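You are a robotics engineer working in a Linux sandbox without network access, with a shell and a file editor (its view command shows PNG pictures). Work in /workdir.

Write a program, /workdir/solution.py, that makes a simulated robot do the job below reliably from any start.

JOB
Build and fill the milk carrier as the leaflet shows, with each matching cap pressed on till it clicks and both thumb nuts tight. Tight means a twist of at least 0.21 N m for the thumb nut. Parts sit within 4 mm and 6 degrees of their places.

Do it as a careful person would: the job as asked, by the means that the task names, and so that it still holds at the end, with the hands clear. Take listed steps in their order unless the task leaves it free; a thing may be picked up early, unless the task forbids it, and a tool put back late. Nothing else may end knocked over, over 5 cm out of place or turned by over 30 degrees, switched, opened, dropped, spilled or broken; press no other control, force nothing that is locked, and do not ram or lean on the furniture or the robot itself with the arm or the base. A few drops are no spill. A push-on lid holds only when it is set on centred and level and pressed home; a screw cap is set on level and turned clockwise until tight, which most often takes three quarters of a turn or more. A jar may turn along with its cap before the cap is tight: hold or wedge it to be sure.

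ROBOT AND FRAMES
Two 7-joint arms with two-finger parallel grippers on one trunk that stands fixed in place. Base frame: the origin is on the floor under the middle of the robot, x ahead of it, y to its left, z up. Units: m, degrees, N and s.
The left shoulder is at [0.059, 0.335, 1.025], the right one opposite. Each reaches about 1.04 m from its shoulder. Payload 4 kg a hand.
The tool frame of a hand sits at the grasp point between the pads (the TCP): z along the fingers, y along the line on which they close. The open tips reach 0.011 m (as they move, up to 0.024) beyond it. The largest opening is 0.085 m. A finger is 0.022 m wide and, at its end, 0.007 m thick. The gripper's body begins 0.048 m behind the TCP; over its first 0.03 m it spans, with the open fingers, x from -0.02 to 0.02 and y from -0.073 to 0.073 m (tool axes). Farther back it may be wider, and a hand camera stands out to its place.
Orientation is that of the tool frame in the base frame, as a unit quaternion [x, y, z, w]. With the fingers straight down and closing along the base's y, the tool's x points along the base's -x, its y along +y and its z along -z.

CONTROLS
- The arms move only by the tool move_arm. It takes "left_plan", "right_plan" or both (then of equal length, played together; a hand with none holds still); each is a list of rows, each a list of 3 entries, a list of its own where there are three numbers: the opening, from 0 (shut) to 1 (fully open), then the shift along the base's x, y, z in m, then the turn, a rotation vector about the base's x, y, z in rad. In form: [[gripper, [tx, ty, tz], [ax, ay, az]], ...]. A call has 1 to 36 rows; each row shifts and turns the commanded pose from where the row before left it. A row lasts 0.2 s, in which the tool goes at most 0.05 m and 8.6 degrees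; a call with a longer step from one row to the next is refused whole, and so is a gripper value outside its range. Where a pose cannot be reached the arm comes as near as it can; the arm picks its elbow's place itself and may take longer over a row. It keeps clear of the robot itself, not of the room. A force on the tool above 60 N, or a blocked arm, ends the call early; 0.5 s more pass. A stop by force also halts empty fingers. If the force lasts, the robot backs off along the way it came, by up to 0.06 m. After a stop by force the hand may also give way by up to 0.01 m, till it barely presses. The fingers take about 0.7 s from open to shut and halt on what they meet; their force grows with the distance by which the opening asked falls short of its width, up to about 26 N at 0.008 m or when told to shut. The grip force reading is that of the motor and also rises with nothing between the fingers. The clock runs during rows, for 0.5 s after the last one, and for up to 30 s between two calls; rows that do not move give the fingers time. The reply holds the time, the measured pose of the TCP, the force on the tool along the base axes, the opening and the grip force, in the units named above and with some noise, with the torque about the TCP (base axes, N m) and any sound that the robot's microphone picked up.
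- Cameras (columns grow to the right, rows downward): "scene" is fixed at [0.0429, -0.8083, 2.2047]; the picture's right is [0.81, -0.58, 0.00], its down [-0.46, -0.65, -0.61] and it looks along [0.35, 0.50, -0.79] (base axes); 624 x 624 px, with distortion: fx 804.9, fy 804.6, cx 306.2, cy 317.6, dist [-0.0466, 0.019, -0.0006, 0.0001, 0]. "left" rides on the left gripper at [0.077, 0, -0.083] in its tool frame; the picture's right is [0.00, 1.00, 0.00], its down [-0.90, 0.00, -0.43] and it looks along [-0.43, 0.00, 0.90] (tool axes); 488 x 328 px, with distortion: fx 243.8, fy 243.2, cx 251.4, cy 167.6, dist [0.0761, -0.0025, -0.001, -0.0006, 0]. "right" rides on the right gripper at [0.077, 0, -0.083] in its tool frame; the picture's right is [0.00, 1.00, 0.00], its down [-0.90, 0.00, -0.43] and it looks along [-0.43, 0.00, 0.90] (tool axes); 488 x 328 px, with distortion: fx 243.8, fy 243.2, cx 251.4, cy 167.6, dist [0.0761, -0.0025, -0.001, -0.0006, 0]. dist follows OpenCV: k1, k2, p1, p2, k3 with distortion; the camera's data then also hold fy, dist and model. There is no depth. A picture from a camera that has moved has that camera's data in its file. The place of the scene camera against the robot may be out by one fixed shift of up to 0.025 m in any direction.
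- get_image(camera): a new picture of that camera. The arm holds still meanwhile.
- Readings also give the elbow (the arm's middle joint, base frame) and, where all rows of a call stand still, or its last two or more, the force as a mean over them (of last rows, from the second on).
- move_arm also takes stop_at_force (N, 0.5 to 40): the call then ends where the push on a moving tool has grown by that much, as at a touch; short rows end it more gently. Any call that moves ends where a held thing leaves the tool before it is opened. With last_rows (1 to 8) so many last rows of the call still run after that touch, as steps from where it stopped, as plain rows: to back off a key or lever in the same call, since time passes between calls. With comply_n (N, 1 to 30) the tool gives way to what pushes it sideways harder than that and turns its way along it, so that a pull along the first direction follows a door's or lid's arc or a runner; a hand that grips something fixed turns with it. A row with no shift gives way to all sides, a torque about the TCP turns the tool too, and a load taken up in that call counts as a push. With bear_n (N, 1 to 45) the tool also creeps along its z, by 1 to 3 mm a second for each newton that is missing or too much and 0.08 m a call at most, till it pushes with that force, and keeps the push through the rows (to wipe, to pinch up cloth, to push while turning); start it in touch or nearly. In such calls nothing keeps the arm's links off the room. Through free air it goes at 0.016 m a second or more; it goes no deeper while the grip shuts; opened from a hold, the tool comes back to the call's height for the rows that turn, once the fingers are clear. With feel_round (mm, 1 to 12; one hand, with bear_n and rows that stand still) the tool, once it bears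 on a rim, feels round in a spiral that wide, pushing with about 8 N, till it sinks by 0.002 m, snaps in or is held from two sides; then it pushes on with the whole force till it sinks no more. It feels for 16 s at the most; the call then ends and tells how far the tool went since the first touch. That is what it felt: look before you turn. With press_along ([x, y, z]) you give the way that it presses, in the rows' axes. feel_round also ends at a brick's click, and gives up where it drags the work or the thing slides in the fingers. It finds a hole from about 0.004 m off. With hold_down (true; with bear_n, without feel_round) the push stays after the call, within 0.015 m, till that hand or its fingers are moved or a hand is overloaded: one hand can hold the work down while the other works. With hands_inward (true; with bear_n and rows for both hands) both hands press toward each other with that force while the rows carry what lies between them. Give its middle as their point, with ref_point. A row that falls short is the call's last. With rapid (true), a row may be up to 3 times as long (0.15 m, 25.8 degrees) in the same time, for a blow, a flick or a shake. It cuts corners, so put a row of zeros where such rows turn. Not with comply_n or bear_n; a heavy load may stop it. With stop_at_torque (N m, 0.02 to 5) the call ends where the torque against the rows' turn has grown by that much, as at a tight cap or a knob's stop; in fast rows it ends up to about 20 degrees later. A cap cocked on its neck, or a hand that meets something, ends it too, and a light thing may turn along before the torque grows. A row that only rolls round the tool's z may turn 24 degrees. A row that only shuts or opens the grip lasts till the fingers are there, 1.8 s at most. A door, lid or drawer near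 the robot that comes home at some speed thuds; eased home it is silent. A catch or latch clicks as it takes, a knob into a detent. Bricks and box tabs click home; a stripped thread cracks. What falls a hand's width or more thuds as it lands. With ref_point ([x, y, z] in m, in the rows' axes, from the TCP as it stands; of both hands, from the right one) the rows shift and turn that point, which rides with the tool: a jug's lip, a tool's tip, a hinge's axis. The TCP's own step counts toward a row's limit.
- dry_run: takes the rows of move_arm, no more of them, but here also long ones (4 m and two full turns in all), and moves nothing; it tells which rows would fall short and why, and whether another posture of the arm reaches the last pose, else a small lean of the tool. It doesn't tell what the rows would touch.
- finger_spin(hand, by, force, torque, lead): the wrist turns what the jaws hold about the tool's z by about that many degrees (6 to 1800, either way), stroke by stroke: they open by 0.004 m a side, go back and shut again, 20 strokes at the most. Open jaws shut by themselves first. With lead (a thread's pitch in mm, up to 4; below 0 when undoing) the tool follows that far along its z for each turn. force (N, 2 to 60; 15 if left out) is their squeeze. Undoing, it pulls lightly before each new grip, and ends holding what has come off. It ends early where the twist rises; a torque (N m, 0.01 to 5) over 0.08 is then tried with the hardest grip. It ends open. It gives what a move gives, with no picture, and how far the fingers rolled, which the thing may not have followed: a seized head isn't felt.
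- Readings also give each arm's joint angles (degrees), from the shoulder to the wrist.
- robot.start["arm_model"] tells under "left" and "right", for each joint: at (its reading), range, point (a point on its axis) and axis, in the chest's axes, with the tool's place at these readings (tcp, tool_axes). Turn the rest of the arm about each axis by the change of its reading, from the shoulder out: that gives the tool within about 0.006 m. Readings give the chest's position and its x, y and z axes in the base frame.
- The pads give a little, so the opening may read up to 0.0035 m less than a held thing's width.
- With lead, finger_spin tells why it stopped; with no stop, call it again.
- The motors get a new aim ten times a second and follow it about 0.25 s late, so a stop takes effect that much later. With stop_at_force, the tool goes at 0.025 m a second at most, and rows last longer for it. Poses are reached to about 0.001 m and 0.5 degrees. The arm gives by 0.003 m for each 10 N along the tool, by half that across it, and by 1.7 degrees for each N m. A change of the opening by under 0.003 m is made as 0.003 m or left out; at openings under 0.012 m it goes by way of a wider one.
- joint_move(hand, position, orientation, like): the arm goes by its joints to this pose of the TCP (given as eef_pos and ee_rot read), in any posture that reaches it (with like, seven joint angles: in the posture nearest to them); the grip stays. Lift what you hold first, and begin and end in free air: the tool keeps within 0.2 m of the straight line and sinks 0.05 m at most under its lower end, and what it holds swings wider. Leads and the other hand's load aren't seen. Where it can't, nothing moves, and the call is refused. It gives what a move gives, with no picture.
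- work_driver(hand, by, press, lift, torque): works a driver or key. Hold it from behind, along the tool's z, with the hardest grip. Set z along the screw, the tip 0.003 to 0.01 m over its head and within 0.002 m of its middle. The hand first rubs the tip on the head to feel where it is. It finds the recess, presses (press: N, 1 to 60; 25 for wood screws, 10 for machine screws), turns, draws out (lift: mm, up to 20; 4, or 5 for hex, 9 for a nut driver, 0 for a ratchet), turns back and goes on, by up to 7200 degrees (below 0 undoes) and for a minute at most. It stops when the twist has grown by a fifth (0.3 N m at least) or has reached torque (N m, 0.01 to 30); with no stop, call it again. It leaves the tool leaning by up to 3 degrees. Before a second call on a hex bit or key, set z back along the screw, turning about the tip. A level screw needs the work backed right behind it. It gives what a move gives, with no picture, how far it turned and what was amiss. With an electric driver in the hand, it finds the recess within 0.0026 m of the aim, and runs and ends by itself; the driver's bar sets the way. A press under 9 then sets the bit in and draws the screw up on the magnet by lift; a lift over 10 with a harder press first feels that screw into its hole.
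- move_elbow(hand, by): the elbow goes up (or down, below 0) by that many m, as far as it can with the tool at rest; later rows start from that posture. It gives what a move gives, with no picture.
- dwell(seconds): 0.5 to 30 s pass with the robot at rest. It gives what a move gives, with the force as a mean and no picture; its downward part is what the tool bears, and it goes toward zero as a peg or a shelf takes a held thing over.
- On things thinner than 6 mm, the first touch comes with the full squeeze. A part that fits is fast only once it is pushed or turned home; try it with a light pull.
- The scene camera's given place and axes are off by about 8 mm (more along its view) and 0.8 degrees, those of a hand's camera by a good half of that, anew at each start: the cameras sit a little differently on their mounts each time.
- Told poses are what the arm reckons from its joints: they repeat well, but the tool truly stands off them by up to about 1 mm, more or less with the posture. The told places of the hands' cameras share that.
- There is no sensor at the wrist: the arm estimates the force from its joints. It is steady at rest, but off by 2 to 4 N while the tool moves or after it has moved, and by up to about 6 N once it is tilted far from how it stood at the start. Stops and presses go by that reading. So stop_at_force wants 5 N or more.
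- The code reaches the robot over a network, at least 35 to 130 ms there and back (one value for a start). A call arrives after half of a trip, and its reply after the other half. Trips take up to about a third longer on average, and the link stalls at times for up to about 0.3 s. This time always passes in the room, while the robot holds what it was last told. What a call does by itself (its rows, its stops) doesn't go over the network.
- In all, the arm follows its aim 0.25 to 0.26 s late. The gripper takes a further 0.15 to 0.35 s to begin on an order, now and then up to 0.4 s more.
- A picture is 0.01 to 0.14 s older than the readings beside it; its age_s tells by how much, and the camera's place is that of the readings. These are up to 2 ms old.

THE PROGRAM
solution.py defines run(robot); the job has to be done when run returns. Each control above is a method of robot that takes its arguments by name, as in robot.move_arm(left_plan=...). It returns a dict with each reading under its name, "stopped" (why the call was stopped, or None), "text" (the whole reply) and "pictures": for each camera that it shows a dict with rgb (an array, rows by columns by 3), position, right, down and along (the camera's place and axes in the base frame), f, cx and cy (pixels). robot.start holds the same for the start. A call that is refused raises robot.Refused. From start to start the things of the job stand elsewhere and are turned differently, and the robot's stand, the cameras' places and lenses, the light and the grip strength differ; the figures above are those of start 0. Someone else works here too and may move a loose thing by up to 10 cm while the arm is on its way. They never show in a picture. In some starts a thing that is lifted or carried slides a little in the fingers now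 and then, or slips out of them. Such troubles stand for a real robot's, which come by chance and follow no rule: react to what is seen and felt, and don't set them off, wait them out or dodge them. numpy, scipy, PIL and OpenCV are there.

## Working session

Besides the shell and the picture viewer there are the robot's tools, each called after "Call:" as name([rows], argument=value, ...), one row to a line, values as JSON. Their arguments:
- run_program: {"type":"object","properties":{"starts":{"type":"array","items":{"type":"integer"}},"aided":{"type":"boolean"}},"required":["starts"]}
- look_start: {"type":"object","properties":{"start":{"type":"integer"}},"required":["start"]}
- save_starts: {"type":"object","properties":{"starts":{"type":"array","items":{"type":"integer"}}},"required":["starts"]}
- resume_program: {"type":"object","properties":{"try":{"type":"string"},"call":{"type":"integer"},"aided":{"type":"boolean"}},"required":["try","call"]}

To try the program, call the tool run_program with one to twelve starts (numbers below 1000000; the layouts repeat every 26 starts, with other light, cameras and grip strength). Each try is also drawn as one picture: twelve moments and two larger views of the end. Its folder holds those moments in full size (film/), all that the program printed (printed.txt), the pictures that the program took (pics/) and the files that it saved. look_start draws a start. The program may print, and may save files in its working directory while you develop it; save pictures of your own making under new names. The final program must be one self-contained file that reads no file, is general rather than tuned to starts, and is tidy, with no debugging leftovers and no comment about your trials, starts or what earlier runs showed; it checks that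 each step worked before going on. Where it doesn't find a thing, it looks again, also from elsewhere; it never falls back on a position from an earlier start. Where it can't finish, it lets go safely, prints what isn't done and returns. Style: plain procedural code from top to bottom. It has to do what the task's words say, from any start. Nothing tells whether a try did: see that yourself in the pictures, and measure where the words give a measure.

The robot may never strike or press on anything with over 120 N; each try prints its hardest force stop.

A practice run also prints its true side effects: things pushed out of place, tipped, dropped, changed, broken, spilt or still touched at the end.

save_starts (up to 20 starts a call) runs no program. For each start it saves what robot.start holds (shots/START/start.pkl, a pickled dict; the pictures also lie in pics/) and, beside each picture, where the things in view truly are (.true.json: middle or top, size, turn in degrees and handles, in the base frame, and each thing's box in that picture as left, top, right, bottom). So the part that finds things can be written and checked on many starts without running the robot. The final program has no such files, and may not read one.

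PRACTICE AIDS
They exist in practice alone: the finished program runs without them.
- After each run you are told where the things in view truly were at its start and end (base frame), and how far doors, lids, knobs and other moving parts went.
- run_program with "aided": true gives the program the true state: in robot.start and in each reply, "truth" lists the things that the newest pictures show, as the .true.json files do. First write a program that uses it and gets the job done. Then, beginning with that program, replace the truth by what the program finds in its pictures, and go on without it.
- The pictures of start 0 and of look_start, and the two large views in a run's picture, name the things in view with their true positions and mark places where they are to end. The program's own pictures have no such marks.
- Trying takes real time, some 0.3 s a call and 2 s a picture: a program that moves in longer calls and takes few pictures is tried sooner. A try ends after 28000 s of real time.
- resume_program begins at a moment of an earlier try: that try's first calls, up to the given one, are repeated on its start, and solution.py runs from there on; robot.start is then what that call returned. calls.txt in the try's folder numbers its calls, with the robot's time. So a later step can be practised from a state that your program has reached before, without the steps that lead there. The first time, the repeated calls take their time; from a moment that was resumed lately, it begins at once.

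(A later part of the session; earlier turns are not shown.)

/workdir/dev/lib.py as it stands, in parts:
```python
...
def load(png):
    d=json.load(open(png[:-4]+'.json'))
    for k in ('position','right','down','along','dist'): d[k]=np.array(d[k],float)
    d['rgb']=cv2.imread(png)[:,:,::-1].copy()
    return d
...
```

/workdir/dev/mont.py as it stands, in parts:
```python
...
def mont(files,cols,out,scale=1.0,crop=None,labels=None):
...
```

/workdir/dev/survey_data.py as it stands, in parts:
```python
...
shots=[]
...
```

Call:
run_program(starts=[16,17,18,19,20,21,22,23,24,25,34], aided=true)

```text
start 16: the program ran to its end; ended at 46 s after 25 calls; force stops 0; side effects: none; picture: runs/013_start16/film.png
truly, at the start (base frame, m): carrier floor middle [0.703, -0.08, 0.844], turned -90.0 degrees; end board middle [0.747, 0.322, 0.835], turned -92.0 degrees; side board middle [0.744, 0.231, 0.78], turned -2.0 degrees; short divider middle [0.74, 0.125, 0.775], turned -92.0 degrees; freezer block middle [0.544, -0.058, 0.792], turned -81.0 degrees; end board middle [0.745, 0.274, 0.835], turned -92.0 degrees; side board middle [0.742, 0.197, 0.78], turned -2.0 degrees; short divider middle [0.739, 0.093, 0.775], turned -92.0 degrees; freezer block middle [0.784, -0.379, 0.792], turned -34.0 degrees; long divider middle [0.741, 0.161, 0.775], turned -2.0 degrees; handle bar middle [0.824, -0.184, 0.748], turned 92.0 degrees; plain milk bottle middle [0.833, -0.468, 0.81], turned -127.0 degrees; cacao milk bottle middle [0.747, -0.297, 0.81], turned 73.0 degrees; cacao milk bottle middle [0.694, -0.376, 0.81], turned -177.0 degrees; plain milk bottle middle [0.554, -0.409, 0.81], turned 178.0 degrees; thumb nut middle [0.572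, -0.307, 0.748], turned -45.0 degrees
truly, at the end (base frame, m): carrier floor middle [0.703, -0.08, 0.844], turned -90.0 degrees; end board middle [0.747, 0.322, 0.835], turned -92.0 degrees; side board middle [0.744, 0.231, 0.78], turned -2.0 degrees; short divider middle [0.74, 0.125, 0.775], turned -92.0 degrees; freezer block middle [0.544, -0.058, 0.792], turned -81.0 degrees; end board middle [0.745, 0.274, 0.835], turned -92.0 degrees; side board middle [0.742, 0.197, 0.78], turned -2.0 degrees; short divider middle [0.739, 0.093, 0.775], turned -92.0 degrees; freezer block middle [0.784, -0.379, 0.792], turned -34.0 degrees; long divider middle [0.741, 0.161, 0.775], turned -2.0 degrees; handle bar middle [0.824, -0.184, 0.748], turned 92.0 degrees; plain milk bottle middle [0.833, -0.468, 0.81], turned -127.0 degrees; cacao milk bottle middle [0.747, -0.297, 0.81], turned 73.0 degrees; cacao milk bottle middle [0.694, -0.376, 0.81], turned -177.0 degrees; plain milk bottle middle [0.554, -0.409, 0.81], turned 178.0 degrees; thumb nut middle [0.572, -0.307, 0.748], turned -45.0 degrees

start 17: the program ran to its end; ended at 44 s after 25 calls; force stops 0; side effects: none; picture: runs/013_start17/film.png
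truly, at the start (base frame, m): carrier floor middle [0.677, 0.066, 0.844], turned -90.0 degrees; end board middle [0.678, 0.473, 0.835], turned -87.0 degrees; side board middle [0.683, 0.383, 0.78], turned 3.0 degrees; short divider middle [0.689, 0.277, 0.775], turned -87.0 degrees; freezer block middle [0.559, -0.247, 0.792], turned 174.0 degrees; end board middle [0.681, 0.426, 0.835], turned -87.0 degrees; side board middle [0.685, 0.349, 0.78], turned 3.0 degrees; short divider middle [0.691, 0.245, 0.775], turned -87.0 degrees; freezer block middle [0.524, -0.039, 0.792], turned -15.0 degrees; long divider middle [0.687, 0.313, 0.775], turned 3.0 degrees; handle bar middle [0.809, 0.069, 0.748], turned -88.0 degrees; plain milk bottle middle [0.692, -0.32, 0.81], turned -165.0 degrees; cacao milk bottle middle [0.56, -0.124, 0.81], turned -7.0 degrees; cacao milk bottle middle [0.644, -0.227, 0.81], turned 14.0 degrees; plain milk bottle middle [0.57, -0.329, 0.81], turned 111.0 degrees; thumb nut middle [0.518, 0.081, 0.748], turned -115.0 degrees
truly, at the end (base frame, m): carrier floor middle [0.677, 0.066, 0.844], turned -90.0 degrees; end board middle [0.678, 0.473, 0.835], turned -87.0 degrees; side board middle [0.683, 0.383, 0.78], turned 3.0 degrees; short divider middle [0.689, 0.277, 0.775], turned -87.0 degrees; freezer block middle [0.559, -0.247, 0.792], turned 174.0 degrees; end board middle [0.681, 0.426, 0.835], turned -87.0 degrees; side board middle [0.685, 0.349, 0.78], turned 3.0 degrees; short divider middle [0.691, 0.245, 0.775], turned -87.0 degrees; freezer block middle [0.524, -0.039, 0.792], turned -15.0 degrees; long divider middle [0.687, 0.313, 0.775], turned 3.0 degrees; handle bar middle [0.809, 0.069, 0.748], turned -88.0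 degrees; plain milk bottle middle [0.692, -0.32, 0.81], turned -165.0 degrees; cacao milk bottle middle [0.56, -0.124, 0.81], turned -7.0 degrees; cacao milk bottle middle [0.644, -0.227, 0.81], turned 14.0 degrees; plain milk bottle middle [0.57, -0.329, 0.81], turned 111.0 degrees; thumb nut middle [0.518, 0.081, 0.748], turned -115.0 degrees

start 18: the program ran to its end; ended at 44 s after 25 calls; force stops 0; side effects: none; picture: runs/013_start18/film.png
truly, at the start (base frame, m): carrier floor middle [0.668, -0.097, 0.844], turned -85.0 degrees; end board middle [0.7, 0.347, 0.835], turned -82.0 degrees; side board middle [0.713, 0.257, 0.78], turned 8.0 degrees; short divider middle [0.728, 0.152, 0.775], turned -82.0 degrees; freezer block middle [0.581, -0.333, 0.792], turned -153.0 degrees; end board middle [0.707, 0.299, 0.835], turned -82.0 degrees; side board middle [0.718, 0.223, 0.78], turned 8.0 degrees; short divider middle [0.733, 0.12, 0.775], turned -82.0 degrees; freezer block middle [0.515, -0.272, 0.792], turned 168.0 degrees; long divider middle [0.723, 0.187, 0.775], turned 8.0 degrees; handle bar middle [0.884, -0.136, 0.748], turned 89.0 degrees; plain milk bottle middle [0.758, -0.436, 0.81], turned 65.0 degrees; cacao milk bottle middle [0.657, -0.454, 0.81], turned 53.0 degrees; cacao milk bottle middle [0.503, -0.189, 0.81], turned 69.0 degrees; plain milk bottle middle [0.537, -0.416, 0.81], turned -79.0 degrees; thumb nut middle [0.552, 0.24, 0.748], turned 46.0 degrees
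truly, at the end (base frame, m): carrier floor middle [0.668, -0.097, 0.844], turned -85.0 degrees; end board middle [0.7, 0.347, 0.835], turned -82.0 degrees; side board middle [0.713, 0.257, 0.78], turned 8.0 degrees; short divider middle [0.728, 0.152, 0.775], turned -82.0 degrees; freezer block middle [0.581, -0.333, 0.792], turned -153.0 degrees; end board middle [0.707, 0.299, 0.835], turned -82.0 degrees; side board middle [0.718, 0.223, 0.78], turned 8.0 degrees; short divider middle [0.733, 0.12, 0.775], turned -82.0 degrees; freezer block middle [0.515, -0.272, 0.792], turned 168.0 degrees; long divider middle [0.723, 0.187, 0.775], turned 8.0 degrees; handle bar middle [0.884, -0.136, 0.748], turned 89.0 degrees; plain milk bottle middle [0.758, -0.436, 0.81], turned 65.0 degrees; cacao milk bottle middle [0.657, -0.454, 0.81], turned 53.0 degrees; cacao milk bottle middle [0.503, -0.189, 0.81], turned 69.0 degrees; plain milk bottle middle [0.537, -0.416, 0.81], turned -79.0 degrees; thumb nut middle [0.552, 0.24, 0.748], turned 46.0 degrees

start 19: the program ran to its end; ended at 40 s after 25 calls; force stops 0; side effects: none; picture: runs/013_start19/film.png
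truly, at the start (base frame, m): carrier floor middle [0.396, -0.601, 0.844], turned -131.0 degrees; end board middle [0.698, -0.332, 0.835], turned -135.0 degrees; side board middle [0.634, -0.397, 0.78], turned -45.0 degrees; short divider middle [0.559, -0.472, 0.775], turned -135.0 degrees; freezer block middle [0.187, -0.695, 0.792], turned 137.0 degrees; end board middle [0.664, -0.366, 0.835], turned -135.0 degrees; side board middle [0.61, -0.421, 0.78], turned -45.0 degrees; short divider middle [0.537, -0.495, 0.775], turned -135.0 degrees; freezer block middle [0.211, -0.945, 0.792], turned -120.0 degrees; long divider middle [0.585, -0.446, 0.775], turned -45.0 degrees; handle bar middle [0.525, -0.709, 0.748], turned -134.0 degrees; plain milk bottle middle [0.353, -0.812, 0.81], turned -23.0 degrees; cacao milk bottle middle [0.128, -0.624, 0.81], turned -24.0 degrees; cacao milk bottle middle [0.306, -0.927, 0.81], turned -149.0 degrees; plain milk bottle middle [0.075, -0.692, 0.81], turned 29.0 degrees; thumb nut middle [0.268, -0.723, 0.748], turned -126.0 degrees
truly, at the end (base frame, m): carrier floor middle [0.396, -0.601, 0.844], turned -131.0 degrees; end board middle [0.698, -0.332, 0.835], turned -135.0 degrees; side board middle [0.634, -0.397, 0.78], turned -45.0 degrees; short divider middle [0.559, -0.472, 0.775], turned -135.0 degrees; freezer block middle [0.187, -0.695, 0.792], turned 137.0 degrees; end board middle [0.664, -0.366, 0.835], turned -135.0 degrees; side board middle [0.61, -0.421, 0.78], turned -45.0 degrees; short divider middle [0.537, -0.495, 0.775], turned -135.0 degrees; freezer block middle [0.211, -0.945, 0.792], turned -120.0 degrees; long divider middle [0.585, -0.446, 0.775], turned -45.0 degrees; handle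 bar middle [0.525, -0.709, 0.748], turned -134.0 degrees; plain milk bottle middle [0.353, -0.812, 0.81], turned -23.0 degrees; cacao milk bottle middle [0.128, -0.624, 0.81], turned -24.0 degrees; cacao milk bottle middle [0.306, -0.927, 0.81], turned -149.0 degrees; plain milk bottle middle [0.075, -0.692, 0.81], turned 29.0 degrees; thumb nut middle [0.268, -0.723, 0.748], turned -126.0 degrees
left cal fell short
left cal fell short

start 20: the program ran to its end; ended at 45 s after 25 calls; force stops 0; side effects: none; picture: runs/013_start20/film.png
truly, at the start (base frame, m): carrier floor middle [0.703, 0.02, 0.844], turned -90.0 degrees; end board middle [0.725, 0.423, 0.835], turned -93.0 degrees; side board middle [0.721, 0.332, 0.78], turned -3.0 degrees; short divider middle [0.716, 0.226, 0.775], turned -93.0 degrees; freezer block middle [0.634, -0.153, 0.792], turned 163.0 degrees; end board middle [0.723, 0.375, 0.835], turned -93.0 degrees; side board middle [0.719, 0.298, 0.78], turned -3.0 degrees; short divider middle [0.714, 0.194, 0.775], turned -93.0 degrees; freezer block middle [0.704, -0.366, 0.792], turned 45.0 degrees; long divider middle [0.717, 0.262, 0.775], turned -3.0 degrees; handle bar middle [0.833, 0.021, 0.748], turned -81.0 degrees; plain milk bottle middle [0.65, -0.239, 0.81], turned 21.0 degrees; cacao milk bottle middle [0.554, -0.211, 0.81], turned -52.0 degrees; cacao milk bottle middle [0.745, -0.207, 0.81], turned -125.0 degrees; plain milk bottle middle [0.562, -0.312, 0.81], turned 92.0 degrees; thumb nut middle [0.552, -0.082, 0.748], turned -114.0 degrees
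truly, at the end (base frame, m): carrier floor middle [0.703, 0.02, 0.844], turned -90.0 degrees; end board middle [0.725, 0.423, 0.835], turned -93.0 degrees; side board middle [0.721, 0.332, 0.78], turned -3.0 degrees; short divider middle [0.716, 0.226, 0.775], turned -93.0 degrees; freezer block middle [0.634, -0.153, 0.792], turned 163.0 degrees; end board middle [0.723, 0.375, 0.835], turned -93.0 degrees; side board middle [0.719, 0.298, 0.78], turned -3.0 degrees; short divider middle [0.714, 0.194, 0.775], turned -93.0 degrees; freezer block middle [0.704, -0.366, 0.792], turned 45.0 degrees; long divider middle [0.717, 0.262, 0.775], turned -3.0 degrees; handle bar middle [0.833, 0.021, 0.748], turned -81.0 degrees; plain milk bottle middle [0.65, -0.239, 0.81], turned 21.0 degrees; cacao milk bottle middle [0.554, -0.211, 0.81], turned -52.0 degrees; cacao milk bottle middle [0.745, -0.207, 0.81], turned -125.0 degrees; plain milk bottle middle [0.562, -0.312, 0.81], turned 92.0 degrees; thumb nut middle [0.552, -0.082, 0.748], turned -114.0 degrees

start 21: the program ran to its end; ended at 43 s after 25 calls; force stops 0; side effects: none; picture: runs/013_start21/film.png
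truly, at the start (base frame, m): carrier floor middle [0.72, 0.1, 0.844], turned -91.0 degrees; end board middle [0.738, 0.528, 0.835], turned -92.0 degrees; side board middle [0.735, 0.438, 0.78], turned -2.0 degrees; short divider middle [0.731, 0.332, 0.775], turned -92.0 degrees; freezer block middle [0.826, -0.262, 0.792], turned -64.0 degrees; end board middle [0.736, 0.481, 0.835], turned -92.0 degrees; side board middle [0.734, 0.404, 0.78], turned -2.0 degrees; short divider middle [0.73, 0.3, 0.775], turned -92.0 degrees; freezer block middle [0.561, 0.197, 0.792], turned 89.0 degrees; long divider middle [0.733, 0.368, 0.775], turned -2.0 degrees; handle bar middle [0.849, 0.113, 0.748], turned -97.0 degrees; plain milk bottle middle [0.573, -0.105, 0.81], turned -75.0 degrees; cacao milk bottle middle [0.721, -0.085, 0.81], turned 94.0 degrees; cacao milk bottle middle [0.73, -0.18, 0.81], turned -50.0 degrees; plain milk bottle middle [0.567, -0.195, 0.81], turned -60.0 degrees; thumb nut middle [0.56, 0.111, 0.748], turned 56.0 degrees
truly, at the end (base frame, m): carrier floor middle [0.72, 0.1, 0.844], turned -91.0 degrees; end board middle [0.738, 0.528, 0.835], turned -92.0 degrees; side board middle [0.735, 0.438, 0.78], turned -2.0 degrees; short divider middle [0.731, 0.332, 0.775], turned -92.0 degrees; freezer block middle [0.826, -0.262, 0.792], turned -64.0 degrees; end board middle [0.736, 0.481, 0.835], turned -92.0 degrees; side board middle [0.734, 0.404, 0.78], turned -2.0 degrees; short divider middle [0.73, 0.3, 0.775], turned -92.0 degrees; freezer block middle [0.561, 0.197, 0.792], turned 89.0 degrees; long divider middle [0.733, 0.368, 0.775], turned -2.0 degrees; handle bar middle [0.849, 0.113, 0.748], turned -97.0 degrees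; plain milk bottle middle [0.573, -0.105, 0.81], turned -75.0 degrees; cacao milk bottle middle [0.721, -0.085, 0.81], turned 94.0 degrees; cacao milk bottle middle [0.73, -0.18, 0.81], turned -50.0 degrees; plain milk bottle middle [0.567, -0.195, 0.81], turned -60.0 degrees; thumb nut middle [0.56, 0.111, 0.748], turned 56.0 degrees

start 22: the program ran to its end; ended at 42 s after 25 calls; force stops 0; side effects: none; picture: runs/013_start22/film.png
truly, at the start (base frame, m): carrier floor middle [0.426, -0.626, 0.844], turned -141.0 degrees; end board middle [0.715, -0.335, 0.835], turned -134.0 degrees; side board middle [0.652, -0.4, 0.78], turned -44.0 degrees; short divider middle [0.577, -0.475, 0.775], turned -134.0 degrees; freezer block middle [0.294, -0.537, 0.792], turned 4.0 degrees; end board middle [0.682, -0.369, 0.835], turned -134.0 degrees; side board middle [0.628, -0.424, 0.78], turned -44.0 degrees; short divider middle [0.555, -0.498, 0.775], turned -134.0 degrees; freezer block middle [0.087, -0.765, 0.792], turned -104.0 degrees; long divider middle [0.603, -0.45, 0.775], turned -44.0 degrees; handle bar middle [0.63, -0.653, 0.748], turned 42.0 degrees; plain milk bottle middle [0.295, -0.93, 0.81], turned -27.0 degrees; cacao milk bottle middle [0.211, -0.676, 0.81], turned -118.0 degrees; cacao milk bottle middle [0.386, -0.869, 0.81], turned 163.0 degrees; plain milk bottle middle [0.276, -0.764, 0.81], turned -140.0 degrees; thumb nut middle [0.518, -0.761, 0.748], turned 31.0 degrees
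truly, at the end (base frame, m): carrier floor middle [0.426, -0.626, 0.844], turned -141.0 degrees; end board middle [0.715, -0.335, 0.835], turned -134.0 degrees; side board middle [0.652, -0.4, 0.78], turned -44.0 degrees; short divider middle [0.577, -0.475, 0.775], turned -134.0 degrees; freezer block middle [0.294, -0.537, 0.792], turned 4.0 degrees; end board middle [0.682, -0.369, 0.835], turned -134.0 degrees; side board middle [0.628, -0.424, 0.78], turned -44.0 degrees; short divider middle [0.555, -0.498, 0.775], turned -134.0 degrees; freezer block middle [0.087, -0.765, 0.792], turned -104.0 degrees; long divider middle [0.603, -0.45, 0.775], turned -44.0 degrees; handle bar middle [0.63, -0.653, 0.748], turned 42.0 degrees; plain milk bottle middle [0.295, -0.93, 0.81], turned -27.0 degrees; cacao milk bottle middle [0.211, -0.676, 0.81], turned -118.0 degrees; cacao milk bottle middle [0.386, -0.869, 0.81], turned 163.0 degrees; plain milk bottle middle [0.276, -0.764, 0.81], turned -140.0 degrees; thumb nut middle [0.518, -0.761, 0.748], turned 31.0 degrees
left cal fell short
left cal fell short

start 23: the program ran to its end; ended at 40 s after 25 calls; force stops 0; side effects: none; picture: runs/013_start23/film.png
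truly, at the start (base frame, m): carrier floor middle [0.403, -0.612, 0.844], turned -132.0 degrees; end board middle [0.71, -0.328, 0.835], turned -136.0 degrees; side board middle [0.645, -0.391, 0.78], turned -46.0 degrees; short divider middle [0.569, -0.465, 0.775], turned -136.0 degrees; freezer block middle [0.047, -0.711, 0.792], turned 133.0 degrees; end board middle [0.675, -0.361, 0.835], turned -136.0 degrees; side board middle [0.62, -0.415, 0.78], turned -46.0 degrees; short divider middle [0.546, -0.488, 0.775], turned -136.0 degrees; freezer block middle [0.249, -0.539, 0.792], turned -167.0 degrees; long divider middle [0.595, -0.44, 0.775], turned -46.0 degrees; handle bar middle [0.506, -0.726, 0.748], turned -146.0 degrees; plain milk bottle middle [0.359, -0.824, 0.81], turned -10.0 degrees; cacao milk bottle middle [0.181, -0.84, 0.81], turned 116.0 degrees; cacao milk bottle middle [0.265, -0.767, 0.81], turned 101.0 degrees; plain milk bottle middle [0.097, -0.769, 0.81], turned 10.0 degrees; thumb nut middle [0.133, -0.656, 0.748], turned -33.0 degrees
truly, at the end (base frame, m): carrier floor middle [0.403, -0.612, 0.844], turned -132.0 degrees; end board middle [0.71, -0.328, 0.835], turned -136.0 degrees; side board middle [0.645, -0.391, 0.78], turned -46.0 degrees; short divider middle [0.569, -0.465, 0.775], turned -136.0 degrees; freezer block middle [0.047, -0.711, 0.792], turned 133.0 degrees; end board middle [0.675, -0.361, 0.835], turned -136.0 degrees; side board middle [0.62, -0.415, 0.78], turned -46.0 degrees; short divider middle [0.546, -0.488, 0.775], turned -136.0 degrees; freezer block middle [0.249, -0.539, 0.792], turned -167.0 degrees; long divider middle [0.595, -0.44, 0.775], turned -46.0 degrees; handle bar middle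 [0.506, -0.726, 0.748], turned -146.0 degrees; plain milk bottle middle [0.359, -0.824, 0.81], turned -10.0 degrees; cacao milk bottle middle [0.181, -0.84, 0.81], turned 116.0 degrees; cacao milk bottle middle [0.265, -0.767, 0.81], turned 101.0 degrees; plain milk bottle middle [0.097, -0.769, 0.81], turned 10.0 degrees; thumb nut middle [0.133, -0.656, 0.748], turned -33.0 degrees
left cal fell short
left cal fell short

start 24: the program ran to its end; ended at 44 s after 25 calls; force stops 0; side effects: none; picture: runs/013_start24/film.png
truly, at the start (base frame, m): carrier floor middle [0.706, 0.017, 0.844], turned -97.0 degrees; end board middle [0.708, 0.43, 0.835], turned -90.0 degrees; side board middle [0.708, 0.339, 0.78], turned 0.0 degrees; short divider middle [0.708, 0.233, 0.775], turned -90.0 degrees; freezer block middle [0.587, -0.197, 0.792], turned 30.0 degrees; end board middle [0.708, 0.382, 0.835], turned -90.0 degrees; side board middle [0.708, 0.305, 0.78], turned 0.0 degrees; short divider middle [0.708, 0.201, 0.775], turned -90.0 degrees; freezer block middle [0.506, 0.038, 0.792], turned -5.0 degrees; long divider middle [0.708, 0.269, 0.775], turned 0.0 degrees; handle bar middle [0.839, 0.03, 0.748], turned -88.0 degrees; plain milk bottle middle [0.748, -0.196, 0.81], turned -109.0 degrees; cacao milk bottle middle [0.781, -0.301, 0.81], turned 177.0 degrees; cacao milk bottle middle [0.553, -0.346, 0.81], turned 26.0 degrees; plain milk bottle middle [0.653, -0.299, 0.81], turned 99.0 degrees; thumb nut middle [0.568, -0.018, 0.748], turned 76.0 degrees
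truly, at the end (base frame, m): carrier floor middle [0.706, 0.017, 0.844], turned -97.0 degrees; end board middle [0.708, 0.43, 0.835], turned -90.0 degrees; side board middle [0.708, 0.339, 0.78], turned 0.0 degrees; short divider middle [0.708, 0.233, 0.775], turned -90.0 degrees; freezer block middle [0.587, -0.197, 0.792], turned 30.0 degrees; end board middle [0.708, 0.382, 0.835], turned -90.0 degrees; side board middle [0.708, 0.305, 0.78], turned 0.0 degrees; short divider middle [0.708, 0.201, 0.775], turned -90.0 degrees; freezer block middle [0.506, 0.038, 0.792], turned -5.0 degrees; long divider middle [0.708, 0.269, 0.775], turned 0.0 degrees; handle bar middle [0.839, 0.03, 0.748], turned -88.0 degrees; plain milk bottle middle [0.748, -0.196, 0.81], turned -109.0 degrees; cacao milk bottle middle [0.781, -0.301, 0.81], turned 177.0 degrees; cacao milk bottle middle [0.553, -0.346, 0.81], turned 26.0 degrees; plain milk bottle middle [0.653, -0.299, 0.81], turned 99.0 degrees; thumb nut middle [0.568, -0.018, 0.748], turned 76.0 degrees

start 25: the program ran to its end; ended at 44 s after 25 calls; force stops 0; side effects: none; picture: runs/013_start25/film.png
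truly, at the start (base frame, m): carrier floor middle [0.415, -0.576, 0.844], turned -138.0 degrees; end board middle [0.699, -0.303, 0.835], turned -135.0 degrees; side board middle [0.634, -0.367, 0.78], turned -45.0 degrees; short divider middle [0.559, -0.442, 0.775], turned -135.0 degrees; freezer block middle [0.142, -0.776, 0.792], turned 31.0 degrees; end board middle [0.665, -0.337, 0.835], turned -135.0 degrees; side board middle [0.61, -0.391, 0.78], turned -45.0 degrees; short divider middle [0.537, -0.465, 0.775], turned -135.0 degrees; freezer block middle [0.018, -0.759, 0.792], turned 107.0 degrees; long divider middle [0.585, -0.416, 0.775], turned -45.0 degrees; handle bar middle [0.588, -0.623, 0.748], turned -142.0 degrees; plain milk bottle middle [0.217, -0.636, 0.81], turned 58.0 degrees; cacao milk bottle middle [0.276, -0.765, 0.81], turned -70.0 degrees; cacao milk bottle middle [0.306, -0.875, 0.81], turned -145.0 degrees; plain milk bottle middle [0.16, -0.876, 0.81], turned -164.0 degrees; thumb nut middle [0.369, -0.376, 0.748], turned 11.0 degrees
truly, at the end (base frame, m): carrier floor middle [0.415, -0.576, 0.844], turned -138.0 degrees; end board middle [0.699, -0.303, 0.835], turned -135.0 degrees; side board middle [0.634, -0.367, 0.78], turned -45.0 degrees; short divider middle [0.559, -0.442, 0.775], turned -135.0 degrees; freezer block middle [0.142, -0.776, 0.792], turned 31.0 degrees; end board middle [0.665, -0.337, 0.835], turned -135.0 degrees; side board middle [0.61, -0.391, 0.78], turned -45.0 degrees; short divider middle [0.537, -0.465, 0.775], turned -135.0 degrees; freezer block middle [0.018, -0.759, 0.792], turned 107.0 degrees; long divider middle [0.585, -0.416, 0.775], turned -45.0 degrees; handle bar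 middle [0.588, -0.623, 0.748], turned -142.0 degrees; plain milk bottle middle [0.217, -0.636, 0.81], turned 58.0 degrees; cacao milk bottle middle [0.276, -0.765, 0.81], turned -70.0 degrees; cacao milk bottle middle [0.306, -0.875, 0.81], turned -145.0 degrees; plain milk bottle middle [0.16, -0.876, 0.81], turned -164.0 degrees; thumb nut middle [0.369, -0.376, 0.748], turned 11.0 degrees

start 34: the program ran to its end; ended at 41 s after 25 calls; force stops 0; side effects: none; picture: runs/013_start34/film.png
truly, at the start (base frame, m): carrier floor middle [0.405, -0.589, 0.844], turned -135.0 degrees; end board middle [0.706, -0.318, 0.835], turned -137.0 degrees; side board middle [0.639, -0.38, 0.78], turned -47.0 degrees; short divider middle [0.561, -0.451, 0.775], turned -137.0 degrees; freezer block middle [0.111, -0.663, 0.792], turned -4.0 degrees; end board middle [0.671, -0.351, 0.835], turned -137.0 degrees; side board middle [0.614, -0.403, 0.78], turned -47.0 degrees; short divider middle [0.537, -0.473, 0.775], turned -137.0 degrees; freezer block middle [0.193, -0.558, 0.792], turned 149.0 degrees; long divider middle [0.587, -0.427, 0.775], turned -47.0 degrees; handle bar middle [0.426, -0.784, 0.748], turned 44.0 degrees; plain milk bottle middle [0.072, -0.873, 0.81], turned -10.0 degrees; cacao milk bottle middle [0.038, -0.745, 0.81], turned -135.0 degrees; cacao milk bottle middle [0.27, -0.758, 0.81], turned -137.0 degrees; plain milk bottle middle [0.272, -0.932, 0.81], turned 118.0 degrees; thumb nut middle [0.358, -0.413, 0.748], turned -123.0 degrees
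truly, at the end (base frame, m): carrier floor middle [0.405, -0.589, 0.844], turned -135.0 degrees; end board middle [0.706, -0.318, 0.835], turned -137.0 degrees; side board middle [0.639, -0.38, 0.78], turned -47.0 degrees; short divider middle [0.561, -0.451, 0.775], turned -137.0 degrees; freezer block middle [0.111, -0.663, 0.792], turned -4.0 degrees; end board middle [0.671, -0.351, 0.835], turned -137.0 degrees; side board middle [0.614, -0.403, 0.78], turned -47.0 degrees; short divider middle [0.537, -0.473, 0.775], turned -137.0 degrees; freezer block middle [0.193, -0.558, 0.792], turned 149.0 degrees; long divider middle [0.587, -0.427, 0.775], turned -47.0 degrees; handle bar middle [0.426, -0.784, 0.748], turned 44.0 degrees; plain milk bottle middle [0.072, -0.873, 0.81], turned -10.0 degrees; cacao milk bottle middle [0.038, -0.745, 0.81], turned -135.0 degrees; cacao milk bottle middle [0.27, -0.758, 0.81], turned -137.0 degrees; plain milk bottle middle [0.272, -0.932, 0.81], turned 118.0 degrees; thumb nut middle [0.358, -0.413, 0.748], turned -123.0 degrees
left cal fell short
left cal fell short
```

```bash
cd /workdir
cat runs/013_start22/log.txt | cut -c1-170
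cat > dev/data.py <<'E'
import pickle,glob,json,numpy as np
def dataset(i):
    f=sorted(glob.glob(f'/workdir/runs/01[123]_start{34 if i==8 else i}/data.pkl'))[-1]
    d=pickle.load(open(f,'rb'));d['truth']=json.load(open(f'/workdir/shots/{i}/pics/000_scene.true.json'))['things']
    return d
E
python - <<'E'
import sys;sys.path.insert(0,'dev')
from data import *;from mont import mont
ims=[];lab=[]
for i in (3,7,12,18,21,22):
    S=[s for s in dataset(i)['shots'] if s['tag']=='survey']
    for s in S: ims.append(s['rgb'][:,:,::-1].copy());lab.append(f"{i} {s['cam']}")
mont(ims,4,'/tmp/m.png',1,labels=lab)
E
```

```text
left park None [62.1, -2.2, 15.3, 100.7, 0.4, 66.2, 0.5] [0.0579, 0.3451, 1.445]
right park None [-4.5, -1.9, 20.7, 100.3, 0.4, 66.5, 0.8] [0.048, -0.335, 1.4447]
left cal [ 0.264 -0.498  0.999 -2.606  0.67  -0.118] [75.2, 55.6, -9.4, 39.2, 18.0, 47.6, 63.8] [0.1541, -0.0042, 1.263] [0.696] [48.] [-67.] 13.3
left cal [ 0.304 -0.498  1.    -2.128  0.444 -0.358] [74.0, 70.4, -7.1, 2.4, 9.0, 74.7, 47.5] [0.174, -0.049, 1.1667] [0.737] [76.] [-47.] 15.2
left cal [ 0.305 -0.495  0.999 -2.103  0.434 -0.36 ] [74.0, 70.2, -5.5, 2.7, 7.7, 74.9, 46.2] [0.1741, -0.049, 1.1682] [0.737] [76.] [-46.] 16.5
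right survey [ 0.619 -0.353  1.092 -0.785  0.    -0.454] [16.8, 22.1, 12.3, 76.3, 16.7, 66.2, -55.8] [0.215, -0.289, 1.414] [0.583] [68.] [-61.] 22.8
right survey [ 0.457 -0.515  1.092 -0.785 -0.    -0.454] [1.5, 0.7, 18.8, 103.3, 14.2, 53.6, -34.0] [0.067, -0.336, 1.4461] [0.465] [54.] [-36.] 25.0
right survey [ 0.273 -0.699  1.092 -0.785  0.    -0.454] [-15.1, -3.4, 49.9, 106.0, -7.9, 52.1, 23.9] [0.0391, -0.3321, 1.4449] [0.452] [52.] [27.] 27.3
right survey [ 0.103 -0.869  1.092 -0.785  0.    -0.454] [-60.2, 25.0, 57.3, 82.0, -46.1, 77.2, 76.1] [0.144, -0.4929, 1.4042] [0.56] [65.] [59.] 29.7
right cal [ 0.336 -0.658  0.996 -2.067  0.258 -0.045] [9.5, 30.9, 91.8, 109.4, -45.3, 65.9, -21.5] [0.2811, -0.3051, 1.382] [0.439] [48.] [-64.] 32.6
right cal [ 0.398 -0.604  1.002 -0.671 -0.    -0.454] [32.6, 11.8, 84.3, 119.1, -27.9, 36.4, 29.5] [0.143, -0.2898, 1.4349] [0.391] [32.] [0.] 35.7
right cal [ 0.436 -0.531  0.996  0.725 -0.258 -0.045] [20.5, 13.2, 56.6, 109.1, -12.8, 49.1, 82.7] [0.1577, -0.3019, 1.4331] [0.439] [48.] [64.] 38.9
```

View /tmp/m.png

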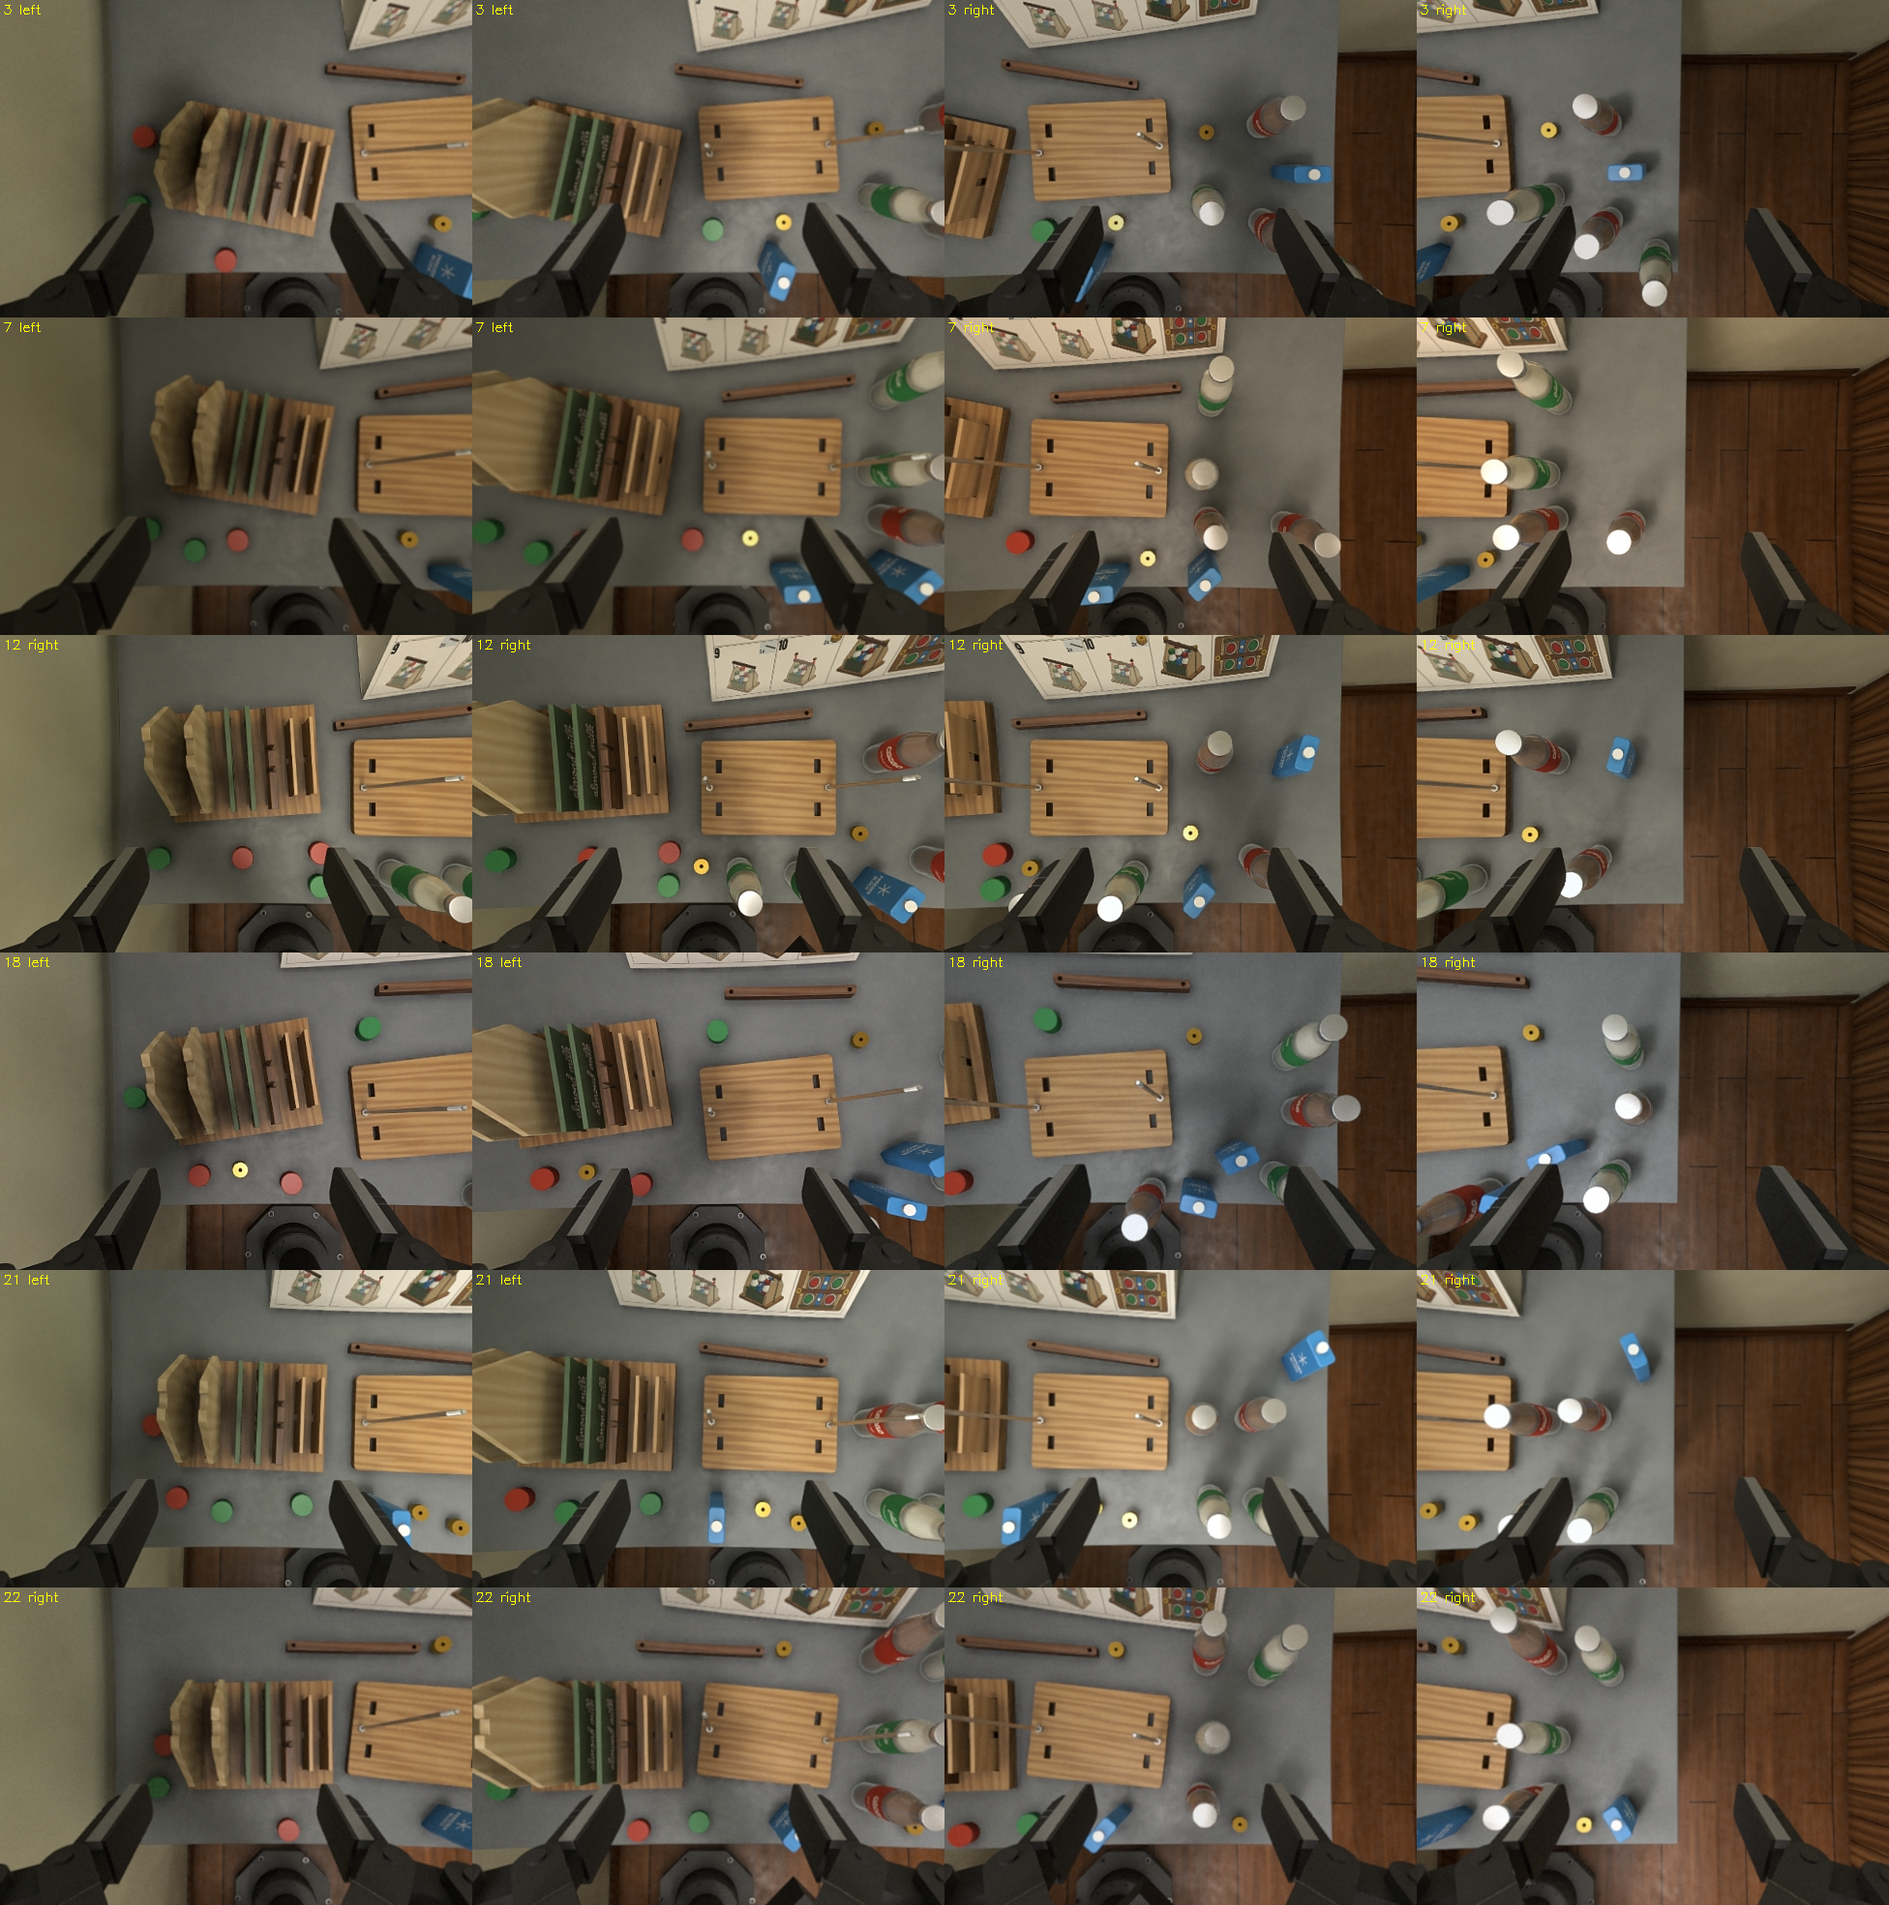

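```bash
cd /workdir; python - <<'E'
import sys;sys.path.insert(0,'dev')
from lib import *;from mont import mont
ims=[];lab=[]
for r in ('007','008','009'):
  try: S=pickle.load(open(f'runs/{r}_start0/shots.pkl','rb'))
  except Exception as e: print(r,e);continue
  for k,s in enumerate(S):
    if s['cam']!='scene': ims.append(s['rgb'][:,:,::-1].copy());lab.append(f"{r} {k} {s['cam']}")
print(len(ims))
mont(ims,6,'/tmp/m.png',0.62,labels=lab)
E
```

```text
42
```

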